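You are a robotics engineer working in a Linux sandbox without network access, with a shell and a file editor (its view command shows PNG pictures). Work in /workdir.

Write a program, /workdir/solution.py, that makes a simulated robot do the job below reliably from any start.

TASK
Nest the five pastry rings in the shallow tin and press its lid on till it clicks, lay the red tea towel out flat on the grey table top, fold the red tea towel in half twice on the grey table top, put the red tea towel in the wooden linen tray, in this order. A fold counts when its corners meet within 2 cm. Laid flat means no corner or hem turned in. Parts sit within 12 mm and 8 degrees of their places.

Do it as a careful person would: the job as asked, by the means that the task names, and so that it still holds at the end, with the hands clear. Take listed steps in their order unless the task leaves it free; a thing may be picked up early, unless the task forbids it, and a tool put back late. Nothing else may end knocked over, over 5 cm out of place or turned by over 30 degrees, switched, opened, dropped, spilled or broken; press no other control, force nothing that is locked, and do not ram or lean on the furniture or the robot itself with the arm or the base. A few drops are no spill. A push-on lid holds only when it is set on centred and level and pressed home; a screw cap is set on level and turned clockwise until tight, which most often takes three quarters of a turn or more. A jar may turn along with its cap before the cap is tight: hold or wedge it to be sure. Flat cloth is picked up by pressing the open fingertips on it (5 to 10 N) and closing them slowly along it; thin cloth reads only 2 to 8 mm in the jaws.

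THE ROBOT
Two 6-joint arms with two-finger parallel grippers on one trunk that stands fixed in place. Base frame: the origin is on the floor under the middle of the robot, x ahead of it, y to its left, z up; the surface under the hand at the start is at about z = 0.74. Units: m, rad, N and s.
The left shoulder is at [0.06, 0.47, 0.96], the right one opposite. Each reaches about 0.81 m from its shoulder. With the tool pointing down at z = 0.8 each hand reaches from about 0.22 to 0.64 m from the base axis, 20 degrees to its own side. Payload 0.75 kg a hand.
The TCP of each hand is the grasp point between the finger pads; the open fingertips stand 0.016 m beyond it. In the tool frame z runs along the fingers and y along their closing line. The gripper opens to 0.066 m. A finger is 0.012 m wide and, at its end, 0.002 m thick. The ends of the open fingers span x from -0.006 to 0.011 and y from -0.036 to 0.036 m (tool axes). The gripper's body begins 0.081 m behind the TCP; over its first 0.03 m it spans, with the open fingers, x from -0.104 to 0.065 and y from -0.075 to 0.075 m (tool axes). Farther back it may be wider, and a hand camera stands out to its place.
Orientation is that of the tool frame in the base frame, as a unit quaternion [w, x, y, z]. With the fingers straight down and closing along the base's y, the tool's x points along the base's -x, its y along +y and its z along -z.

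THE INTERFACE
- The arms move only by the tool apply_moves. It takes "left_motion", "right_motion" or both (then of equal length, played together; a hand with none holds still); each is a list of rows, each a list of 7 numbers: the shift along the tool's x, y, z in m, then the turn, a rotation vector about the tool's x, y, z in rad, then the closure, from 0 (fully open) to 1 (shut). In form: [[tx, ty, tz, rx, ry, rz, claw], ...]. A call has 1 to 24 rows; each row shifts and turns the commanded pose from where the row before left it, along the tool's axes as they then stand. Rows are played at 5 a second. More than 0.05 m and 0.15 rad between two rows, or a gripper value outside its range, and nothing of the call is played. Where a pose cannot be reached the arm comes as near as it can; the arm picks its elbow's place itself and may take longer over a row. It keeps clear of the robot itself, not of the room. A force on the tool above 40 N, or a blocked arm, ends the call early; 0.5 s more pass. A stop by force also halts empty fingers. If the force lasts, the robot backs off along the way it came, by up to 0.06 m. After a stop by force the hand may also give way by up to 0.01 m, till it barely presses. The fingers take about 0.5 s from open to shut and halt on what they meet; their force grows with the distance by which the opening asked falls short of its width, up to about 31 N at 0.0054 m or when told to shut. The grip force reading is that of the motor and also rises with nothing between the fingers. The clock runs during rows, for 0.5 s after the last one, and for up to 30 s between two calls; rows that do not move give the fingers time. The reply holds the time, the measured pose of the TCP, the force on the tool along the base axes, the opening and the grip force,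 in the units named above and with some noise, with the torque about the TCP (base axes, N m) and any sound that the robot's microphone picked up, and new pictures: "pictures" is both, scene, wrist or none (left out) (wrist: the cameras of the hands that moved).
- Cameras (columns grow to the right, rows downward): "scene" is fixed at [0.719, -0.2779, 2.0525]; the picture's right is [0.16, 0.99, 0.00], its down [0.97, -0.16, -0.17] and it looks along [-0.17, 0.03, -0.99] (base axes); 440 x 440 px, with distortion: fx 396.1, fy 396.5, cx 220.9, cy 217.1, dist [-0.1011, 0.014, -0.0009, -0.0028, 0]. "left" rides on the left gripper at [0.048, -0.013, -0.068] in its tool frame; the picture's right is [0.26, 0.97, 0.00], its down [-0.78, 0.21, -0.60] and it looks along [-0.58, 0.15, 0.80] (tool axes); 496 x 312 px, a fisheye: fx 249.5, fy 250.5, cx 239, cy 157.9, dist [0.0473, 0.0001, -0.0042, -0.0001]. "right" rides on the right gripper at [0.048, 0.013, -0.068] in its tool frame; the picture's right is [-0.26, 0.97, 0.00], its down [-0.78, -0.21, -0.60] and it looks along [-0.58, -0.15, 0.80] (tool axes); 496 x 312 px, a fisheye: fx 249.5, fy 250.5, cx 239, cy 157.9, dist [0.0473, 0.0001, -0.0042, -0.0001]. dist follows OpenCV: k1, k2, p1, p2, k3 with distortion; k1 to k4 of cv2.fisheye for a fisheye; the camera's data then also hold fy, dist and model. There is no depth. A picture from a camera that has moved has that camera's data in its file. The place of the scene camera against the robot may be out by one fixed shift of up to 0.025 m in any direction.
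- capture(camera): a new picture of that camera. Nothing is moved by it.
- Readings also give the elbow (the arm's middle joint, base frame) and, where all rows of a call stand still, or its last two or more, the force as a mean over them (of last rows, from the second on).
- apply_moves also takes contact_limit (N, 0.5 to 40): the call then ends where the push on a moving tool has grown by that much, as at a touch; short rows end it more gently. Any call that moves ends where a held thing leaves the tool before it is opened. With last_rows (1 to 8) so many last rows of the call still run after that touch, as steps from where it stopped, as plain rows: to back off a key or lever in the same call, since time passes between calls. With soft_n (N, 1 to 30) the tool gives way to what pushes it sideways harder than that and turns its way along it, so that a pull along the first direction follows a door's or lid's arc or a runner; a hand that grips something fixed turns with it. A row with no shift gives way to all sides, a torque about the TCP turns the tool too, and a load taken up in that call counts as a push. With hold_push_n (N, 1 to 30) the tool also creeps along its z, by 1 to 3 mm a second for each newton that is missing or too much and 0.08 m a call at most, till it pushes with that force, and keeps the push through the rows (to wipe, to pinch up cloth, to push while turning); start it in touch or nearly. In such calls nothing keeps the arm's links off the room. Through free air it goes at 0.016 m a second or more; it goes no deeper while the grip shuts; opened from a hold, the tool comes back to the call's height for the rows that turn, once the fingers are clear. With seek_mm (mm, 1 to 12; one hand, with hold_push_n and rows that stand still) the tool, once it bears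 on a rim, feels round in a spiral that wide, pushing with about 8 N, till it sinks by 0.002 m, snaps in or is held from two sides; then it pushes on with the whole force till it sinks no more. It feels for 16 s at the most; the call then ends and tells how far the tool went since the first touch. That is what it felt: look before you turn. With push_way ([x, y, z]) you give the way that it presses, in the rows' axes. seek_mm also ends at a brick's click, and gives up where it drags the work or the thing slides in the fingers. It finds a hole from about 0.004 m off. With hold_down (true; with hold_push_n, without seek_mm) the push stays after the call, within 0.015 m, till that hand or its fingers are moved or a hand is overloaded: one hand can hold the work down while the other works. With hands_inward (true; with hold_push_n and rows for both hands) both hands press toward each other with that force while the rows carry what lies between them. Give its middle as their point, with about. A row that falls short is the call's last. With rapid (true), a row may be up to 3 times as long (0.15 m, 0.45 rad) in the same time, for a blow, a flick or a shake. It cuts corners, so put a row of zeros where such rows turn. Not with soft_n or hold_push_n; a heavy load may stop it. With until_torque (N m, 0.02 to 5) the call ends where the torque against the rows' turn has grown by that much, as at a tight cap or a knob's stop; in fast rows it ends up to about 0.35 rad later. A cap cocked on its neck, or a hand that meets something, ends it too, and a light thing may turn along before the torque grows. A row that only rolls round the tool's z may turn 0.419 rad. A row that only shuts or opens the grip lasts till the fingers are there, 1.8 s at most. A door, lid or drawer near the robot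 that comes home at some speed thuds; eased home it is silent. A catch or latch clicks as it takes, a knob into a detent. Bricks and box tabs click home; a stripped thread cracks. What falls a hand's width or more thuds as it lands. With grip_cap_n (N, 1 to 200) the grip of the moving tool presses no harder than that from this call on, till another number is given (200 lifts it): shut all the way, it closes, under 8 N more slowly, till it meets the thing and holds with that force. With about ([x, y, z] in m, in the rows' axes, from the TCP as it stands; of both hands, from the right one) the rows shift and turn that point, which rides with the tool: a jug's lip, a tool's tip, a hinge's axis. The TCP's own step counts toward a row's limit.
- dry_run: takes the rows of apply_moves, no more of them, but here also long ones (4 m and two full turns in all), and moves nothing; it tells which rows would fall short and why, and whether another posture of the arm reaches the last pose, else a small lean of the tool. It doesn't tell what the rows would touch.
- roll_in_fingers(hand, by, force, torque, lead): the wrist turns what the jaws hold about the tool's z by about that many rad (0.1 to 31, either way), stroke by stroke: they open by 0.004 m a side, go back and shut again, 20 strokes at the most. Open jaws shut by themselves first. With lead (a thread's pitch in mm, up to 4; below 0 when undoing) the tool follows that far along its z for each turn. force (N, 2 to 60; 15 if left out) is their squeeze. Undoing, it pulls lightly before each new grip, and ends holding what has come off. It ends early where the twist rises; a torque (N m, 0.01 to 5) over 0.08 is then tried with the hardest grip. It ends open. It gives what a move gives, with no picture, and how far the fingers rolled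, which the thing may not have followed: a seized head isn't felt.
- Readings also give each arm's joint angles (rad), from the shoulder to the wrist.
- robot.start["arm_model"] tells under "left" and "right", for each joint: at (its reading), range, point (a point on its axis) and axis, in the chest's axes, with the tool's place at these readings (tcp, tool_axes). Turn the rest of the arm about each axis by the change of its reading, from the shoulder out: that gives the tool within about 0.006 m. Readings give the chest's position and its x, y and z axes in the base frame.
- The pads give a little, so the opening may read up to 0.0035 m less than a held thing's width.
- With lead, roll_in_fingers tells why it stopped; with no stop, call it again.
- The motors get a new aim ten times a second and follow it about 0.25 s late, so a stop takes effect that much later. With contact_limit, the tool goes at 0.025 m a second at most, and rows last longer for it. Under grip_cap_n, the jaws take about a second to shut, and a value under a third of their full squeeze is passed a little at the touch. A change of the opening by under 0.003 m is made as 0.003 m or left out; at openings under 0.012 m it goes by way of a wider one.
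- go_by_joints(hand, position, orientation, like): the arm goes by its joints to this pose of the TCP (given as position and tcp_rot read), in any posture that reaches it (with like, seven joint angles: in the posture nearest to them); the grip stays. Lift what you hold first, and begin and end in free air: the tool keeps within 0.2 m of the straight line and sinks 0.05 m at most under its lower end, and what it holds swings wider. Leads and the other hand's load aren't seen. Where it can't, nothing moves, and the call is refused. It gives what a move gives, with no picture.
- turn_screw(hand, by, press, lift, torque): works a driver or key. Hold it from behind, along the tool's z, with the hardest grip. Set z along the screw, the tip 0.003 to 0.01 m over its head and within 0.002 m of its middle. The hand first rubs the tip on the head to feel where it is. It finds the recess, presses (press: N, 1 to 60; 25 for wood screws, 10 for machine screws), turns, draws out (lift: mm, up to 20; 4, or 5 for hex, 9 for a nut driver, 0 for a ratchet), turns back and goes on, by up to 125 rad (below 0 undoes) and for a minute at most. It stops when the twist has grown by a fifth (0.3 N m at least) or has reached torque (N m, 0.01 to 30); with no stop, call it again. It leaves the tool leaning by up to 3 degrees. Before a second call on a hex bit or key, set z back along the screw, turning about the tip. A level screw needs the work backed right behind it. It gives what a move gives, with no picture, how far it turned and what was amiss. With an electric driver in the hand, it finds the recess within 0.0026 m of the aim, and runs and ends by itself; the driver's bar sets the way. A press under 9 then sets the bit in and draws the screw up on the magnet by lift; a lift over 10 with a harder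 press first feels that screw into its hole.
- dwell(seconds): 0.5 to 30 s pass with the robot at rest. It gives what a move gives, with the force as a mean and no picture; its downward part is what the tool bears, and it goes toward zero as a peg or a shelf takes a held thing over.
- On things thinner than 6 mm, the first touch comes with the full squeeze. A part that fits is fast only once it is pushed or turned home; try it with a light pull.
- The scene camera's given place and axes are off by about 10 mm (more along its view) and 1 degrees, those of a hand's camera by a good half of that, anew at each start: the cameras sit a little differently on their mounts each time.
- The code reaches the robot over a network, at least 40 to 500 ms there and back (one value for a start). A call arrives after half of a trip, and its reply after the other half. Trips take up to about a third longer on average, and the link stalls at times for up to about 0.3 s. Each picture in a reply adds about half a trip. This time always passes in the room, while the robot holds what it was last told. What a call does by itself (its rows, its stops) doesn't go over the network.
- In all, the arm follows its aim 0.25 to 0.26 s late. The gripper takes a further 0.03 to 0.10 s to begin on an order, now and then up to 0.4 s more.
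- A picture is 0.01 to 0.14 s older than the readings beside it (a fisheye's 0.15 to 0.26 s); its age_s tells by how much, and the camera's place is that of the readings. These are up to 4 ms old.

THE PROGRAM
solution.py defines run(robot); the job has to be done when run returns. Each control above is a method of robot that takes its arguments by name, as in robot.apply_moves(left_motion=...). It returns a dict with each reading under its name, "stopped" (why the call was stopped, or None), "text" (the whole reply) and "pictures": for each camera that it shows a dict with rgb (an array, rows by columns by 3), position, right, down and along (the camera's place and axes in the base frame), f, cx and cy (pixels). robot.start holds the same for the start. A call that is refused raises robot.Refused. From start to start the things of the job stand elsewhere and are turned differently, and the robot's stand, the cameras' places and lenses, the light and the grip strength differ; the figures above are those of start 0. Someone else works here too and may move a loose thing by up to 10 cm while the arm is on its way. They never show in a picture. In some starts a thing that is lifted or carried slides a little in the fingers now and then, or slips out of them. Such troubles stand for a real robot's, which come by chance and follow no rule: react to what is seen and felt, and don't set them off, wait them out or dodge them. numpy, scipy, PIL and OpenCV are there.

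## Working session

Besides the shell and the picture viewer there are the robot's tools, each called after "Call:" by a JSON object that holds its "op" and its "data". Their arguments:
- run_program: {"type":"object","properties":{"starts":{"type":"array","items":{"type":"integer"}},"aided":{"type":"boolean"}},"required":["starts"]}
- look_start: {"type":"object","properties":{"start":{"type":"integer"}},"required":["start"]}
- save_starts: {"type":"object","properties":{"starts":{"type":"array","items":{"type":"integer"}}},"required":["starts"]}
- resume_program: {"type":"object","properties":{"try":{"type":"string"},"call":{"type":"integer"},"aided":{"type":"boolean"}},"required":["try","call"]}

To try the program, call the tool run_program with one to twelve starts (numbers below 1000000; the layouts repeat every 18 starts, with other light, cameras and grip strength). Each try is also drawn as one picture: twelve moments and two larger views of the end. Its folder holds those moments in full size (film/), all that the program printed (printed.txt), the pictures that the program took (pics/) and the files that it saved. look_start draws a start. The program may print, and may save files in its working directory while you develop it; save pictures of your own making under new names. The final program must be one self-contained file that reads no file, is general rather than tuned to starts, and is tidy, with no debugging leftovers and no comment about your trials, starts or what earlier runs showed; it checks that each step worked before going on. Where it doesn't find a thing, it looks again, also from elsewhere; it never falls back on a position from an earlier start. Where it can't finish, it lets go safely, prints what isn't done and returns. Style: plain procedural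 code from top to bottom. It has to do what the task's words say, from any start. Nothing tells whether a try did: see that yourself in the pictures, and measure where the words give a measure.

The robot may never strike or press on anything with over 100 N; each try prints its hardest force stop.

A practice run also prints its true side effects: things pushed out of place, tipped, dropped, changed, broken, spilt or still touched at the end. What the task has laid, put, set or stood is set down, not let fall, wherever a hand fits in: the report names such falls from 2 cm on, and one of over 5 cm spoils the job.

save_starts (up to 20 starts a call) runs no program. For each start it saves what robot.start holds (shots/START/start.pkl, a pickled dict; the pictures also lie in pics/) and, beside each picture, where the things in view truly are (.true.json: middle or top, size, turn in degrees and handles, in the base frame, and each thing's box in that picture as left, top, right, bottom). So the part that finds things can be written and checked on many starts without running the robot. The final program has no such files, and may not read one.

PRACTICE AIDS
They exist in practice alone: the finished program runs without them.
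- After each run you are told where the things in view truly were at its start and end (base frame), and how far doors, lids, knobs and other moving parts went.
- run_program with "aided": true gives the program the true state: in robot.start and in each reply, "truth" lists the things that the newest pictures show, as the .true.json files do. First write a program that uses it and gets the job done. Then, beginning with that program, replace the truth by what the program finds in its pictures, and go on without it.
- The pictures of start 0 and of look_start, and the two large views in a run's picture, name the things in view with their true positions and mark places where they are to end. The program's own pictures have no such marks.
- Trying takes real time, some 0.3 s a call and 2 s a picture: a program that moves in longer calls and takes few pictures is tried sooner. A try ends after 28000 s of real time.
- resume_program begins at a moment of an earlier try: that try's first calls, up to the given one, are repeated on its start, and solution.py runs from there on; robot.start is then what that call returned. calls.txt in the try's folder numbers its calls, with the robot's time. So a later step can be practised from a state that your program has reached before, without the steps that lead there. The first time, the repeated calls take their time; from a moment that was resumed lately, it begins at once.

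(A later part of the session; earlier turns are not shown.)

View /workdir/v/a.png

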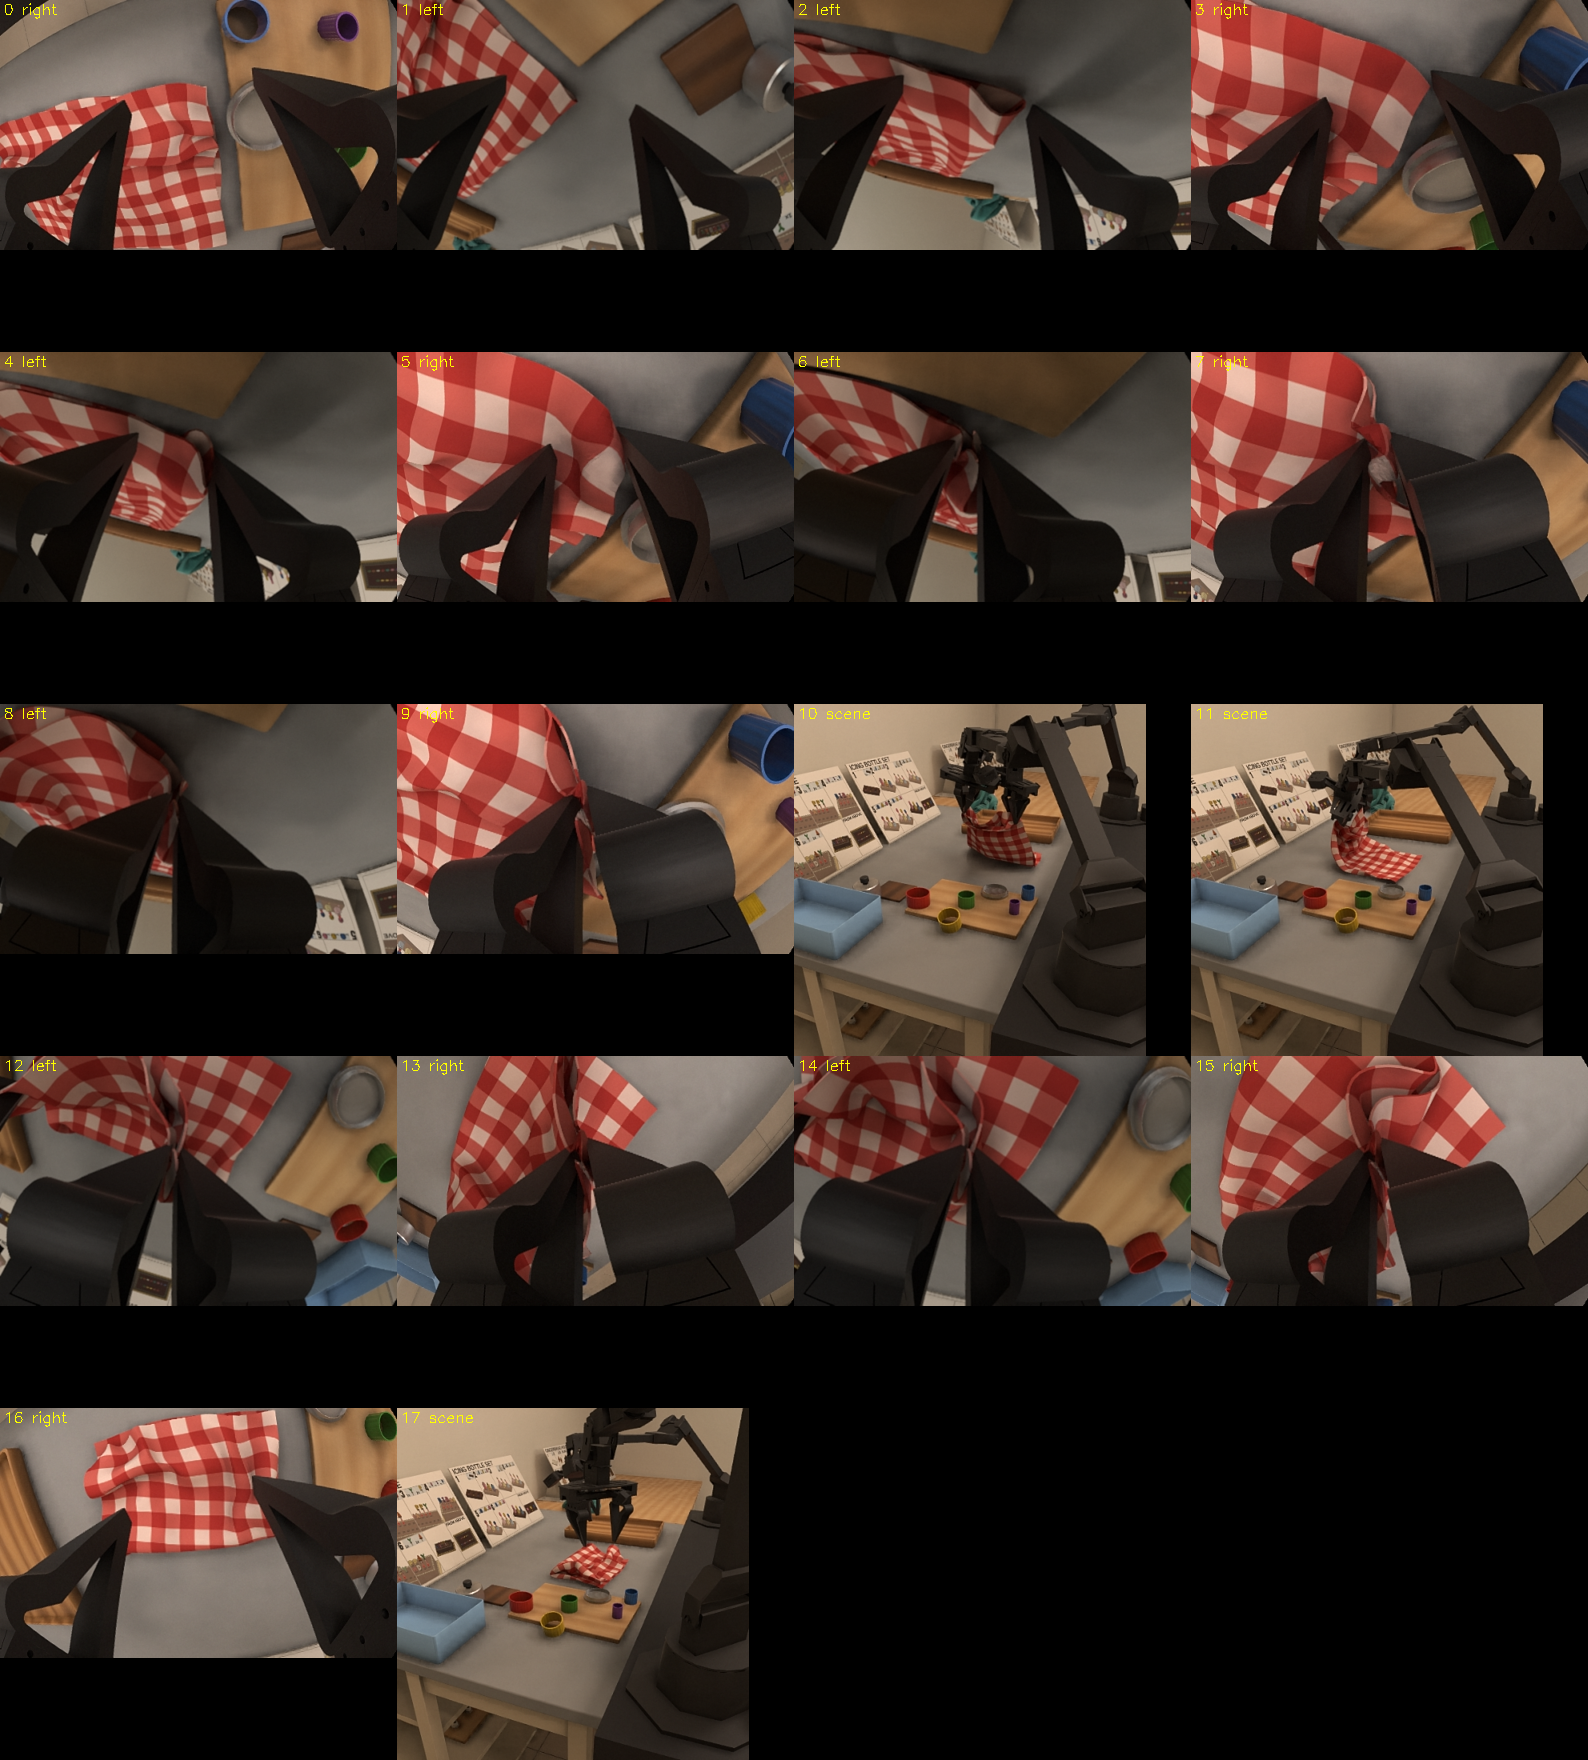

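```bash
cd /workdir && ls src exp | head -120 && wc -l src/*.py && cat exp/g2.py && cat exp/e59.py
```

```text
exp:
base0.py
base1.py
cloth0.py
cloth1.py
cloth2.py
cloth3.py
cloth4.py
cloth5.py
cloth6.py
cloth7.py
dev.py
e1.py
e10.py
e11.py
e12.py
e13.py
e14.py
e15.py
e16.py
e17.py
e18.py
e19.py
e2.py
e20.py
e21.py
e22.py
e23.py
e24.py
e25.py
e26.py
e27.py
e28.py
e29.py
e3.py
e30.py
e31.py
e32.py
e33.py
e34.py
e35.py
e36.py
e4.py
e40.py
e41.py
e42.py
e43.py
e44.py
e5.py
e50.py
e51.py
e52.py
e53.py
e54.py
e55.py
e56.py
e57.py
e58.py
e59.py
e6.py
e7.py
e8.py
e9.py
f2.py
g2.py
qf.py
view.py

src:
10_base.py
20_motion.py
30_camera.py
40_calib.py
45_table.py
50_round.py
60_nest.py
70_cloth.py
80_towel.py
  163 src/10_base.py
  185 src/20_motion.py
  113 src/30_camera.py
  141 src/40_calib.py
   67 src/45_table.py
  232 src/50_round.py
  472 src/60_nest.py
  303 src/70_cloth.py
  196 src/80_towel.py
 1872 total
import traceback
def variant(base): return int(os.path.basename(os.getcwd())[:3]) - base
def posed(point, R): return point - R @ PAD, R
def look_over(point, yaw=20, distance=0.27):
    S['pics'] += table_views([(point[0], point[1], yaw)], distance)
    return S['pics'][-1]
def tipped(R, axis, degrees): return rot(np.radians(degrees) * axis) @ R
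def rel(tag, ref=3):
    c = pairs(tag)
    if c is not None: print('     from D: A,B,C', ((c - c[ref]) * 1000).round().astype(int).tolist()[:3], 'tips', ((tips('right') - c[ref]) * 1000).round())
    return c
def set_fingers(poses, inward, width, force):
    def rock(angles):
        play({h: [rocked(S['command'][h], inward[h], angle)] for h, angle in angles.items()})
        return {h: np.array(fingertips(h, inward[h]))[:, 2] for h in poses}
    width = width if isinstance(width, dict) else {h: width for h in poses}
    S['claw'].update({h: claw_for(width[h]) for h in poses})
    fly_both({h: (p + 0.045 * UP, R) for h, (p, R) in poses.items()}, 0.81)
    settle_both({h: (p + 0.025 * UP, R) for h, (p, R) in poses.items()})
    bear_down(poses, force)
    on_outer = rock({h: 0.06 for h in poses})
    heights = rock({h: -0.12 for h in poses})
    steps = {h: heights[h][1] - on_outer[h][0] for h in poses}
    for _ in range(4):
        misses = {h: (steps[h] + 0.0002 + heights[h][0] - heights[h][1]) / (width[h] + 0.002) for h in poses}
        if max(np.abs(list(misses.values()))) < 0.005:
            break
        heights = rock(misses)
    print('steps', {h: round(1000 * v, 1) for h, v in steps.items()}, 'off', [((tips(h) - p - R @ PAD) * 1000).round(1) for h, (p, R) in poses.items()])
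    return steps
def scrape(poses, inward, width):
    steps = set_fingers(poses, inward, width, 7)
    snap(*poses)
    pins = {h: fingertips(h, inward[h])[1] for h in poses}
    floor = {h: fingertips(h, inward[h])[0][2] for h in poses}
    start, lead = dict(S['command']), {h: 0.003 * inward[h] for h in poses}
    widths = {h: np.linspace(width[h], 0.012, 11) for h in poses}
    for first in (1, 6):
        paths = {}
        for h in poses:
            step = np.clip(steps[h], 0.0, 0.005)
            paths[h] = [rocked((start[h][0] + lead[h] + inward[h] * (width[h] - w) / 2, start[h][1]), inward[h],
                               step / (max(w, 0.016) + 0.002) - step / (width[h] + 0.002)) for w in widths[h][first:first + 5]]
            paths[h].append((paths[h][-1][0] - 0.001 * UP, paths[h][-1][1]))
        play(paths, {h: [claw_for(w) for w in widths[h][first - 1:first + 5]] for h in poses})
        for h in poses:
            outer, inner = fingertips(h, inward[h])
            lead[h] = lead[h] + 0.7 * ((pins[h] - inner) @ inward[h]) * inward[h]
            print(' scrape', h, gap(h), 'pin moved %.1f' % ((inner - pins[h]) @ inward[h] * 1000), 'up %.1f %.1f' % (1000 * (outer[2] - floor[h]), 1000 * (inner - pins[h])[2]), S['reading'][h + '_contact_force'][2])
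        snap(*poses)
        if S['adrift']: break
    work_jaws(poses, [0.0, 0.0])
    squeeze(poses)
    S['adrift'].clear()
    travel({h: [(tips(h) + 0.025 * UP - R @ PAD, R)] for h, (p, R) in poses.items()}, speed=0.08)
    print('scraped', [(h, gap(h), S['reading'][h + '_grip_force']) for h in poses])
def second_fold(D, wl, wr):
    rest_hand('left')
    tip, way, score = see_corners({'right': (D, -45, 0)})['right']
    near = pinching_pose('right', at_height(tip, CLOTH_TOP) + (wr / 2 - 0.004) * level(way), way, 90)
    fly('right', (near[0] + [-0.01, -0.1, 0.06], near[1]), 0.81)
    far, inward, score2 = see_corners({'left': (D + [0.24, 0, 0.01], -135, -60)})['left']
    print('corners 2', tip, way, score, far, inward, score2)
    S['facing'] = {'left': 0, 'right': 135}
    back = heading(tip - far)
    grip = at_height(far, CLOTH_TOP) + (wl / 2 - 0.008) * level(back) + 0.02 * level(back + 90)
    scrape({'left': pinching_pose('left', grip, back, 90), 'right': near}, {'left': level(back), 'right': level(way)}, {'left': wl, 'right': wr})
    pairs('scraped'); snap(*HANDS); mark('scraped')
    insets = {'left': [-(tips('left') - far) @ level(back - 90), (tips('left') - far) @ level(back)], 'right': [-(tips('right') - tip) @ level(back - 90), -(tips('right') - tip) @ level(back)]}
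    half = norm((tips('left') - tips('right'))[:2]) / 2 + 0.002
    middle, x, y = (tips('left') + tips('right')) / 2, 0.23, S['lane'] + 0.03
    print('half', half, 'insets', insets)
    S['f2'] = insets, half, x, y
    carry([(middle[0], middle[1] - 0.04, TABLE + 0.15, -90), (middle[0] - 0.01, middle[1] - 0.09, TABLE + 0.39, -85),
           (0.31, y, TABLE + 0.39, 0), (x, y, TABLE + 0.37, 0), (x, y, TABLE + 0.345, 0)], half, rest=10)
    pairs('hang'); scene(); mark('hang')
    lay_second()
def lay_second():
    insets, half, x, y = S['f2']
    carry([(x + a, y, TABLE + z, 0) for a, z in ((0.04, 0.318), (0.09, 0.295), (0.14, 0.26), (0.2, 0.205), (0.26, 0.15), (0.31, 0.105))], half, speed=0.2)
    pairs('half laid'); scene()
    reply = carry([(x + 0.25, y, TABLE + 0.125, 0), (x + 0.17, y, TABLE + 0.1, 0)], half, speed=0.15, rest=2, pictures='wrist')
    views = {h: look(h, reply) for h in HANDS}; S['pics'] += views.values()
    c = pairs('near')
    corner = (c[1] + c[2]) / 2
    goals = {'right': at_height(corner, TABLE + 0.03) + [insets['right'][0], insets['right'][1], 0]}
    goals['left'] = at_height(goals['right'], TABLE + 0.04) + [insets['left'][0] - insets['right'][0], 2 * half, 0]
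    goals = {h: reaching(h, goals[h], S['facing'][h]) for h in HANDS}
    travel({h: [(p + [0.008, 0, 0.025], R), (p, R)] for h, (p, R) in goals.items()}, speed=0.08, rest=1)
    stack('over'); snap(*HANDS)
    jaws({'left': 0.066, 'right': 0.05}, rows=3)
    travel({h: [(tool(h)[0] + 0.09 * UP, tool(h)[1])] for h in HANDS}, speed=0.12)
    stack('fold 2'); rest_hand('left'); look_over(corner + [0.08, 0.1, 0], 0, 0.27); scene()
def run(robot):
    rejoin(robot, '075_start47'); S['pics'] = []; S['charts'] = []; S['limit'] = 300
    try:
        c = pairs('start')
        second_fold(at_height(c[3], CLOTH_TOP), 0.064, 0.054)
    except Exception:
        print(traceback.format_exc()[-600:])
    save(); savelog()
```

```bash
cd /workdir && cat src/10_base.py src/20_motion.py && cat exp/dev.py exp/f2.py
```

```text
"""Nest the pastry rings in the tin, press its lid on, then spread, fold and put away the tea towel."""
import cv2
import numpy as np
from scipy import ndimage, sparse
from scipy.linalg import block_diag
from scipy.optimize import least_squares, minimize
from scipy.sparse.csgraph import connected_components
from scipy.spatial import cKDTree
from scipy.spatial.transform import Rotation

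HANDS = ('left', 'right')
SIDE = {'left': 1.0, 'right': -1.0}
UP = np.array([0.0, 0.0, 1.0])
JAW = 0.066                 # widest opening
TIP = 0.016                 # fingertips beyond the TCP
FINGER = [(0.016, -0.002, 0.009, 0.002), (-0.010, -0.008, 0.012, 0.011), (-0.035, -0.014, 0.016, 0.025),
          (-0.055, -0.020, 0.020, 0.050), (-0.068, -0.030, 0.005, 0.050)]   # sections: z, least x, most x, thickness
GRIPPER = np.array([[x, side * y, -0.081] for x, y in ((0.072, 0.04), (0.02, 0.078), (-0.045, 0.05)) for side in (-1, 1)])
TRUNK = np.array([0.162, 0.91])     # front and top of the platform that the arms stand on
UPPER_ARM = np.array([0.05955, 0.0, 0.3])
FOREARM = 0.3
WRIST = 0.1998
JOINT_LOW = np.array([-2.9, -1.7, 0.25, -2.9, 0.25, -2.9])
JOINT_HIGH = np.array([2.9, 1.195, 3.0, 2.9, 2.15, 2.9])
MID_POSTURE = np.array([0.7, 0.4, 1.4, 0.0, 1.4, 0.7])

S = {}                      # what is known about the robot and the table right now


class Trouble(Exception):
    """A step could not be done."""


# ---------------------------------------------------------------- geometry

def unit(v):
    v = np.asarray(v, float)
    return v / np.maximum(np.linalg.norm(v, axis=-1, keepdims=True), 1e-12)


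def norm(v):
    return np.linalg.norm(v, axis=-1)


def rot(v):
    return cv2.Rodrigues(np.asarray(v, float))[0]


def rotvec(R):
    return Rotation.from_matrix(R).as_rotvec()


def rot_z(a):
    c, s = np.cos(a), np.sin(a)
    return np.array([[c, -s, 0], [s, c, 0], [0, 0, 1.0]])


def rot_y(a):
    c, s = np.cos(a), np.sin(a)
    return np.array([[c, 0, s], [0, 1.0, 0], [-s, 0, c]])


def swing(a, b):
    """The smallest turn that takes direction a to direction b."""
    axis = np.cross(a, b)
    return rot(unit(axis) * np.arctan2(norm(axis), np.dot(a, b)))


def degrees_between(a, b):
    return np.degrees(np.arccos(np.clip(unit(a) @ unit(b), -1, 1)))


def heading(v):
    return np.degrees(np.arctan2(v[1], v[0]))


def level(degrees):
    """The level direction with this heading."""
    return np.array([np.cos(np.radians(degrees)), np.sin(np.radians(degrees)), 0.0])


def at_height(p, z):
    return np.array([p[0], p[1], z])


def hand_axes(yaw=0.0, tilt=0.0, roll=0.0):
    """Fingers down and camera facing heading yaw; tilt swings the fingertips forward (degrees)."""
    return rot_z(np.radians(yaw)) @ rot_y(-np.radians(tilt)) @ rot([np.radians(roll), 0, 0]) @ np.diag([-1.0, 1.0, -1.0])


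# ---------------------------------------------------------------- arm model

def shoulder(h):
    return np.array([0.06, 0.47 * SIDE[h], 0.96])


def forward(h, q):
    """Tool pose of the ideal arm at joint angles q."""
    s = -SIDE[h]
    upper = rot_z(s * q[0]) @ rot_y(q[1])
    fore = upper @ rot_y(q[2])
    R = fore @ rot_z(s * q[3]) @ rot_y(q[4]) @ rot_z(s * q[5])
    return shoulder(h) + upper @ UPPER_ARM + FOREARM * fore[:, 2] + WRIST * R[:, 2], R


def inverse(h, p, R):
    """Joint angles of the ideal arm, elbow up; the arm is stretched toward a pose that is too far."""
    s = -SIDE[h]
    w = p - WRIST * R[:, 2] - shoulder(h)
    turn = np.arctan2(w[1], w[0])
    length, crook = norm(UPPER_ARM), np.arctan2(UPPER_ARM[0], UPPER_ARM[2])
    bend = np.arccos(np.clip((w @ w - length ** 2 - FOREARM ** 2) / (2 * length * FOREARM), -1, 1))
    lean = np.arctan2(np.hypot(w[0], w[1]), w[2]) - np.arctan2(FOREARM * np.sin(bend), length + FOREARM * np.cos(bend))
    M = (rot_z(turn) @ rot_y(lean + bend)).T @ R
    return np.array([s * turn, lean - crook, bend + crook, s * np.arctan2(M[1, 2], M[0, 2]),
                     np.arccos(np.clip(M[2, 2], -1, 1)), s * np.arctan2(M[2, 1], -M[2, 0])])


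def true_tool(h, q, errors):
    """Tool pose at read joint angles q. errors: joint zeros, camera mount, arm base, joint gains (6 each)."""
    p, R = forward(h, q + errors[:6] + errors[18:24] * (q - MID_POSTURE))
    B = rot(errors[15:18])
    return shoulder(h) + errors[12:15] + B @ (p - shoulder(h)), B @ R


def true_camera(h, q, errors):
    p, R = true_tool(h, q, errors)
    place, axes = S['mount'][h]
    return p + R @ (place + errors[6:9]), R @ rot(errors[9:12]) @ axes


def joints_for(h, p, R):
    """The joint readings at which the tool truly has this pose."""
    e = S['errors'][h]
    B = rot(e[15:18])
    q = inverse(h, shoulder(h) + B.T @ (p - shoulder(h) - e[12:15]), B.T @ R)
    return (q - e[:6] + e[18:24] * MID_POSTURE) / (1 + e[18:24])


def slack(h, p, R):
    """How far the joints stay from their ends (rad) and the gripper from the trunk (0.1 m); below 0 is out of reach."""
    q = joints_for(h, p, R)
    p, R = forward(h, q)
    body = p + GRIPPER @ R.T
    return min(np.min(q - JOINT_LOW), np.min(JOINT_HIGH - q), 10 * np.min(np.max(body[:, ::2] - TRUNK, axis=1)))


def read_pose(h):
    w, x, y, z = S['reading'][h + '_tcp_rot']
    return np.array(S['reading'][h + '_position'], float), Rotation.from_quat([x, y, z, w]).as_matrix()


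def read_joints(h):
    return inverse(h, *read_pose(h))


def tool(h):
    """Where the tool truly is."""
    return true_tool(h, read_joints(h), S['errors'][h])


def gap(h):
    return S['reading'][h + '_finger_gap']


# ---------------------------------------------------------------- moving

def call(control, **arguments):
    reply = getattr(S['robot'], control)(**arguments)
    S['reading'] = {**S['reading'], **reply}
    S['heard'] += str(reply.get('heard') or '')
    return reply


def play(paths, claws=None, pictures=None, **options):
    """Send the hands through lists of commanded poses, one pose a row. Returns the last reply."""
    count = len(next(iter(paths.values())))
    for first in range(0, count, 24):
        motions = {}
        for h, poses in paths.items():
            rows = []
            for k in range(first, min(first + 24, count)):
                (p0, R0), (p, R) = S['command'][h], poses[k]
                if claws and h in claws:
                    S['claw'][h] = float(np.clip(claws[h][k], 0, 1))
                rows.append([float(v) for v in (*(R0.T @ (p - p0)), *rotvec(R0.T @ R), S['claw'][h])])
                S['command'][h] = (p, R)
            motions[h + '_motion'] = rows
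        if pictures and first + 24 >= count:
            options['pictures'] = pictures
        reply = call('apply_moves', **motions, **options)
        if reply['stopped'] or 'out of reach' in reply['text']:
            print('a move fell short:', reply['stopped'] or [reply[k] for k in reply if 'out of reach' in k])
            for h in paths:
                S['command'][h] = read_pose(h)
                S['adrift'].add(h)
            break
    return reply


def between(a, b, t):
    return a[0] + t * (b[0] - a[0]), a[1] @ rot(t * rotvec(a[1].T @ b[1]))


def eased(courses, speed, spin=0.6):
    """Rows along routes of commanded poses, with a soft start and end so that the arm does not overshoot."""
    cost = np.max([[max(norm(b[0] - a[0]) / speed, norm(rotvec(a[1].T @ b[1])) / spin, 1e-6)
                    for a, b in zip(route, route[1:])] for route in courses.values()], axis=0)
    marks = np.r_[0, np.cumsum(cost)] / 0.2
    for count in range(1, 400):
        k = np.arange(count)
        pace = np.minimum(1.0, np.minimum((k + 1) / 2.5, ((count - k) / 4.0) ** 1.5))
        if pace.sum() >= marks[-1]:
            break
    places = np.interp(np.cumsum(pace) / pace.sum() * marks[-1], marks, np.arange(len(marks)))
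    index = np.minimum(places.astype(int), len(cost) - 1)
    return {h: [between(route[i], route[i + 1], t - i) for i, t in zip(index, places)] for h, route in courses.items()}


def friction_lead(h, q, ways):
    """How far the command must lie beyond q for the joints to get there, moving these ways (-1 to 1)."""
    load = 1.0 + 2.6 * np.sin(q[1]) + 1.0 * np.sin(q[1] + q[2])
    rising = np.array([-0.006, -0.008 * load, -0.008, -0.006, -0.007, -0.006])
    sinking = np.array([0.006, 0.007, 0.012, 0.006, 0.007, 0.006])
    share = (np.clip(ways, -1, 1) + 1) / 2
    learned = S['lead'][h]
    return (1 - share) * (rising + learned[0]) + share * (sinking + learned[1])


def travel(ways, speed=0.22, claws=None, rest=0, **options):
    """Take the hands through lists of true poses (of equal length)."""
    courses, ends = {}, {}
    for h, poses in ways.items():
        before, last = read_joints(h), tool(h)
        courses[h] = [S['command'][h]]
        for pose in poses:
            q = joints_for(h, *pose)
            share = min(1.0, 0.03 / max(norm(pose[0] - last[0]), 0.2 * norm(rotvec(last[1].T @ pose[1])), 1e-6))
            near = before if share == 1.0 else joints_for(h, *between(pose, last, share))
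            way = np.clip((q - near) / 0.0012, -1, 1)
            courses[h].append(forward(h, q + friction_lead(h, q, way)))
            before, last = q, pose
        ends[h] = (q, way)
    paths = {h: path + path[-1:] * rest for h, path in eased(courses, speed).items()}
    count = len(next(iter(paths.values())))
    reply = play(paths, {h: [c] * count for h, c in (claws or {}).items()}, **options)
    S['last aim'] = ends
    return reply


def move(h, p, R, claw=None, **options):
    return travel({h: [(np.asarray(p, float), R)]}, claws=None if claw is None else {h: claw}, **options)


def learn_friction(h):
    """Take what the last move through free air left over into the lead of later ones."""
    q, way = S['last aim'][h]
    miss = np.clip(q - read_joints(h), -0.012, 0.012) * (np.abs(way) > 0.9)
    S['lead'][h] += np.array([np.where(way < 0, 0.7, 0.3), np.where(way > 0, 0.7, 0.3)]) * miss
    S['lead'][h] = np.clip(S['lead'][h], -0.025, 0.025)


def settle_both(poses, within=0.0015, tries=2, **options):
    """Move one or both hands through free air, then take up what the joints' friction has left over."""
    for _ in range(tries):
        reply = travel({h: [pose] for h, pose in poses.items()}, **{'speed': 0.1, **options})
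        for h in poses:
            learn_friction(h)
        if all(norm(tool(h)[0] - p) < within for h, (p, R) in poses.items()):
            break
    return reply


def settle(h, p, R, within=0.0008, tries=3, **options):
    return settle_both({h: (p, R)}, within, tries, **options)


def resync(h):
    """Bring the robot's aim and ours together again after a move that fell short."""
    p, R = read_pose(h)
    x, y, z, w = Rotation.from_matrix(R).as_quat()
    try:
        call('go_by_joints', hand=h, position=p.tolist(), orientation=[w, x, y, z])
    except S['robot'].Refused:
        pass
    S['command'][h] = (p, R)
    S['adrift'].discard(h)


def raised(pose, height):
    return at_height(pose[0], max(pose[0][2], height)), pose[1]


def routes(starts, goals):
    """Poses from start to goal for each hand, straight in the joints so that none passes its end, and without a dip."""
    ends = {h: (joints_for(h, *starts[h]), joints_for(h, *goals[h])) for h in goals}
    steps = np.linspace(0, 1, int(max(np.abs(b - a).max() for a, b in ends.values()) / 0.15) + 2)[1:]
    return {h: [raised(true_tool(h, a + t * (b - a), S['errors'][h]), min(starts[h][0][2], goals[h][0][2])) for t in steps]
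            for h, (a, b) in ends.items()}


def fly_both(goals, height, claw=None, **options):
    """One or both hands go up to a safe height, across, and down to their goals."""
    for h in S['adrift'] & set(goals):
        resync(h)
    starts = {h: raised(tool(h), height) for h in goals}
    across = routes(starts, {h: raised(goal, height) for h, goal in goals.items()})
    up = int(any(starts[h][0][2] > tool(h)[0][2] + 0.003 for h in goals))
    down = int(any(p[2] < height for p, _ in goals.values()))
    return travel({h: [starts[h]] * up + across[h] + [goals[h]] * down for h in goals},
                  claws=None if claw is None else {h: claw for h in goals}, **options)


def fly(h, goal, height, claw=None, **options):
    return fly_both({h: goal}, height, claw, **options)


def handiest(h, choices, hindrance=None):
    """Of choices (cost, pose, more places to be reached with its axes), the pose that suits the arm best."""
    best = (np.inf, None)
    for cost, (p, R), places in sorted(choices, key=lambda choice: choice[0]):
        if cost >= best[0]:
            break
        room = min(slack(h, place, R) for place in (p, *places))
        cost += 15 * max(0.0, 0.14 - room) + 50 * max(0.0, 0.04 - room)
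        if cost < best[0] and room > 0:
            best = min(best, (cost + (hindrance(p, R) if hindrance else 0), (p, R)), key=lambda choice: choice[0])
    if best[1] is None:
        raise Trouble('a place is out of reach')
    return best[1]


def claw_for(width):
    return 1 - min(width, JAW) / JAW


def jaws(widths, rows=3, **options):
    """Open or shut the fingers gradually while the hands stay."""
    claws = {h: list(np.linspace(S['claw'][h], claw_for(w), rows + 1)[1:]) + [claw_for(w)] for h, w in widths.items()}
    return play({h: [S['command'][h]] * (rows + 1) for h in widths}, claws, **options)


def begin(robot):
    S.update(robot=robot, reading=dict(robot.start), adrift=set(), heard='', held=None, things={})
    S['command'] = {h: read_pose(h) for h in HANDS}
    S['claw'] = {h: claw_for(gap(h)) for h in HANDS}
    S['errors'] = {h: np.zeros(24) for h in HANDS}
    S['lead'] = {h: np.zeros((2, 6)) for h in HANDS}


# ---- development harness
import pickle, time, os
np.set_printoptions(precision=4, suppress=True, linewidth=200)
LOG = []
_call = call
def call(control, **arguments):
    if S['reading']['clock'] > S.get('limit', 1e9): raise RuntimeError('time limit')
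    S.setdefault('heard', '')
    reply = _call(control, **arguments)
    if reply.get('heard'): print('HEARD', reply['heard'])
    if control != 'capture':
        S['n'] = S.get('n', 0) + 1
    LOG.append(dict(control=control, n=S.get('n', 0), r={k: v for k, v in reply.items() if k != 'text'}, cmd=dict(S['command']), claw=dict(S['claw']), tag=S.get('tag', '')))
    return reply
def save(name='state'):
    pickle.dump({k: v for k, v in S.items() if k != 'robot'}, open(name + '.pkl', 'wb'))
    print('saved', name, 'at call', S.get('n'), 'clock', S['reading']['clock'])
def savelog():
    pickle.dump(LOG, open('log.pkl', 'wb'))
def restore(robot, path):
    S.update(pickle.load(open(path, 'rb')))
    S['robot'] = robot
    S['reading'] = {**S['reading'], **robot.start}
def show(h, p=None, tag=''):
    P, R = tool(h)
    r = S['reading']
    print(tag, h, r['clock'], 'at', P, '' if p is None else 'err %s' % np.round((P - p) * 1000, 1), 'F', r[h + '_contact_force'], 'gap', gap(h), r[h + '_grip_force'])
def truth():
    r = call('capture', camera='scene')
    return {t['name']: t for t in r['truth']}
def start_number():
    return int(os.getcwd().split('start')[-1].split('_')[0])
def quick(robot):
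    begin(robot)
    path = '/workdir/cal/%d.pkl' % start_number()
    if os.path.exists(path):
        S.update(pickle.load(open(path, 'rb')))
        return False
    S['views'] = survey()
    pickle.dump({k: S[k] for k in ('errors', 'mount', 'fingers', 'views')}, open(path, 'wb'))
    return True
def towel_truth(tag=''):
    t = truth().get('red tea towel')
    if t is None:
        print(tag, 'towel not in view'); return None
    c = np.array(t['own_corners'])
    print(tag, 'towel', c.round(3).tolist(), 'open', t['lies_open'], 'top', t['top_z'], 'sides', norm(c - np.roll(c, -1, 0)).round(3), {k: v for k, v in t.items() if k not in ('own_corners', 'corners', 'name', 'box', 'lies_open', 'top_z', 'centre')})
    return c
import builtins, sys
def print(*a, **k):
    if os.path.basename(os.path.dirname(os.getcwd())) == 'runs':
        with open('out.txt', 'a') as f: builtins.print('[%s]' % S.get('reading', {}).get('clock', 0), *a, file=f)
    else:
        builtins.print(*a, **k)
def rejoin(robot, folder):
    restore(robot, '/workdir/runs/%s/state.pkl' % folder)
    log = pickle.load(open('/workdir/runs/%s/log.pkl' % folder, 'rb'))
    entry = [l for l in log if l['control'] != 'capture' and l['r'].get('clock', 0) <= robot.start['clock'] + 0.01][-1]
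    S['command'], S['claw'], S['adrift'] = dict(entry['cmd']), dict(entry['claw']), set()
    S['reading'] = {**S['reading'], **entry['r'], **robot.start}
    print('rejoined at', entry['r']['clock'], robot.start['clock'])
def tname(n): return {'tin':'shallow tin','lid':'deep tin lid'}.get(n,n+' pastry ring')
def trace(what, name, pose, score, views, *more):
    T = {t['name']: t for t in S['reading'].get('truth', [])}.get(tname(name))
    print(what, name, 'score %.2f' % score, 'foot', (pose[0] * 1000).round(1), 'tilt %.1f' % degrees_between(pose[1], UP), '' if T is None else 'true %s %s' % (((middle_of(name, pose) - T['centre']) * 1000).round(), T['tilt']), *more)
    S.setdefault('trace', []).append(dict(what=what, name=name, pose=pose, score=score, clock=S['reading']['clock'], others=others_than(name), held=S['held'], views=[{k: v[k] for k in v if k not in ('tint', 'shade', 'free', 'with held', *RINGS)} for v in views]))
def save(name='state'):
    slim = lambda v: {k: v[k] for k in v if k not in ('tint', 'shade', 'free', 'with held', *RINGS)}
    pickle.dump({k: ([slim(x) for x in v] if k in ('views', 'pics', 'over') else v) for k, v in S.items() if k != 'robot'}, open(name + '.pkl', 'wb'))
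    print('saved', name, 'at call', S.get('n'), 'clock', S['reading']['clock'])
def keep_chart(plan, corners=()):
    views = S.get('charted'); views = views if isinstance(views, list) else [views]
    P = plan['points']; best = np.zeros(P.shape[:2]); im = np.zeros(P.shape[:2] + (3,), np.uint8)
    for v in views:
        uv = project(v, P); d = v['place'] - P; w = ((sample(v['free'], uv) > 0.99) + 1e-3) * d[..., 2] / norm(d) ** 3
        m = w > best; im[m] = sample(v['rgb'], uv)[m]; best = np.maximum(best, w)
    im = im[:, :, ::-1].copy(); c = (plan['cloth'] > 0.55).astype(np.uint8)
    im[(c - cv2.erode(c, disc(1))) > 0] = (0, 255, 0)
    for tip, way, sc in corners:
        for an in (way - 45, way + 45):
            cv2.line(im, *[tuple((((q[:2] - P[0, 0, :2]) / plan['step'])[::-1]).round().astype(int).tolist()) for q in (tip, tip + 0.05 * level(an))], (255, 255, 0), 1)
    im = np.ascontiguousarray(im[::-1, ::-1])
    cv2.putText(im, '%d ' % S['reading']['clock'] + ' '.join('%.2f' % c[2] for c in corners), (3, 14), 0, 0.45, (0, 255, 255), 1)
    S.setdefault('charts', []).append(im)
def prepare(robot):
    quick(robot)
    S['grey'] = {h: table_tint([v for v in S['views'] if v['hand'] == h]) for h in HANDS}
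    for v in S['views']: develop(v)
def towel_truth(tag=''):
    if 'truth' not in S['robot'].start: return None
    t = truth().get('red tea towel')
    if t is None:
        print(tag, 'towel not in view'); return None
    c = np.array(t['own_corners'])
    print(tag, 'towel', c.round(3).tolist(), 'open', t['lies_open'], 'top', t['top_z'])
    return c
def skip_rings():
    S['board'] = find_slab(BOARD, S['views'], (0.1, -0.1), (0.7, 0.5))
    import json, glob
    for f in glob.glob('/workdir/shots/%d/pics/*.true.json' % (start_number() % 18)) + glob.glob('/workdir/shots/%d/pics/*.true.json' % (start_number() % 18 + 18)):
        for t in json.load(open(f))['things']:
            if t['name'] == 'shallow tin': S['things']['tin'] = (np.array(t['centre']), UP)
def save(name='state'):
    slim = lambda v: {k: v[k] for k in v if k not in ('tint', 'shade', 'free', 'with held', *RINGS)}
    pickle.dump({k: ([slim(x) for x in v] if k in ('views', 'pics', 'over') else v) for k, v in S.items() if k not in ('robot', 'charted')}, open(name + '.pkl', 'wb'))
    print('saved', name, 'at call', S.get('n'), 'clock', S['reading']['clock'])
def pairs(tag):
    if 'truth' not in S['robot'].start: return None
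    t = truth().get('red tea towel')
    if t is None: print(tag, 'not seen'); return
    c = np.array(t['own_corners']); mm = lambda v: (v * 1000).round().astype(int).tolist()
    print(tag, 'A-D', mm(c[0] - c[3]), 'B-C', mm(c[1] - c[2]), 'C', mm(c[2]), 'D', mm(c[3]), 'top', t['top_z'], 'open', t['lies_open'], 'spread', round(1000 * max(norm(a - b) for a in c for b in c)))
    S.setdefault('pairs', []).append((tag, S['reading']['clock'], c, {h: tips(h) for h in HANDS}))
    return c
def mark(name):
    print('MARK', name, S['reading']['clock'])
import traceback
def snap(*hands):
    for h in hands: S['pics'].append(look(h))
def scene():
    r = call('capture', camera='scene'); S['pics'].append(dict(rgb=r['pictures']['scene']['rgb'], hand='scene'))
def posed(point, R):
    return point - R @ PAD, R
def grip_crease(h, far, back, width=0.05, clear=0.012, inset=0.022, side=90):
    point = at_height(far, TABLE + 0.003) + (width / 2 - clear) * level(back) + inset * level(back + 90)
    p, R = pinching_pose(h, point, back, side)
    fly(h, (p + 0.05 * UP, R), 0.81, claw=claw_for(width))
    settle(h, p + 0.035 * UP, R, within=0.002, tries=2)
    bear_down({h: (p, R)}, 2)
    start = S['command'][h]
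    widths = [*np.linspace(width, 0.008, 6)[1:], 0.0, 0.0]
    play({h: [(start[0] + level(back) * (width - w) / 2 + 0.001 * k * UP, start[1]) for k, w in enumerate(widths)]}, {h: [claw_for(w) for w in widths]})
    squeeze([h])
    print('crease', gap(h), S['reading'][h + '_grip_force'], tips(h) - point)
    return R
def stack(tag):
    c = pairs(tag)
    if c is not None: print('   stack A,B,C,D', ((c - c[1:3].mean(0))[:, :2] * 1000).round().astype(int).tolist())
    return c
```

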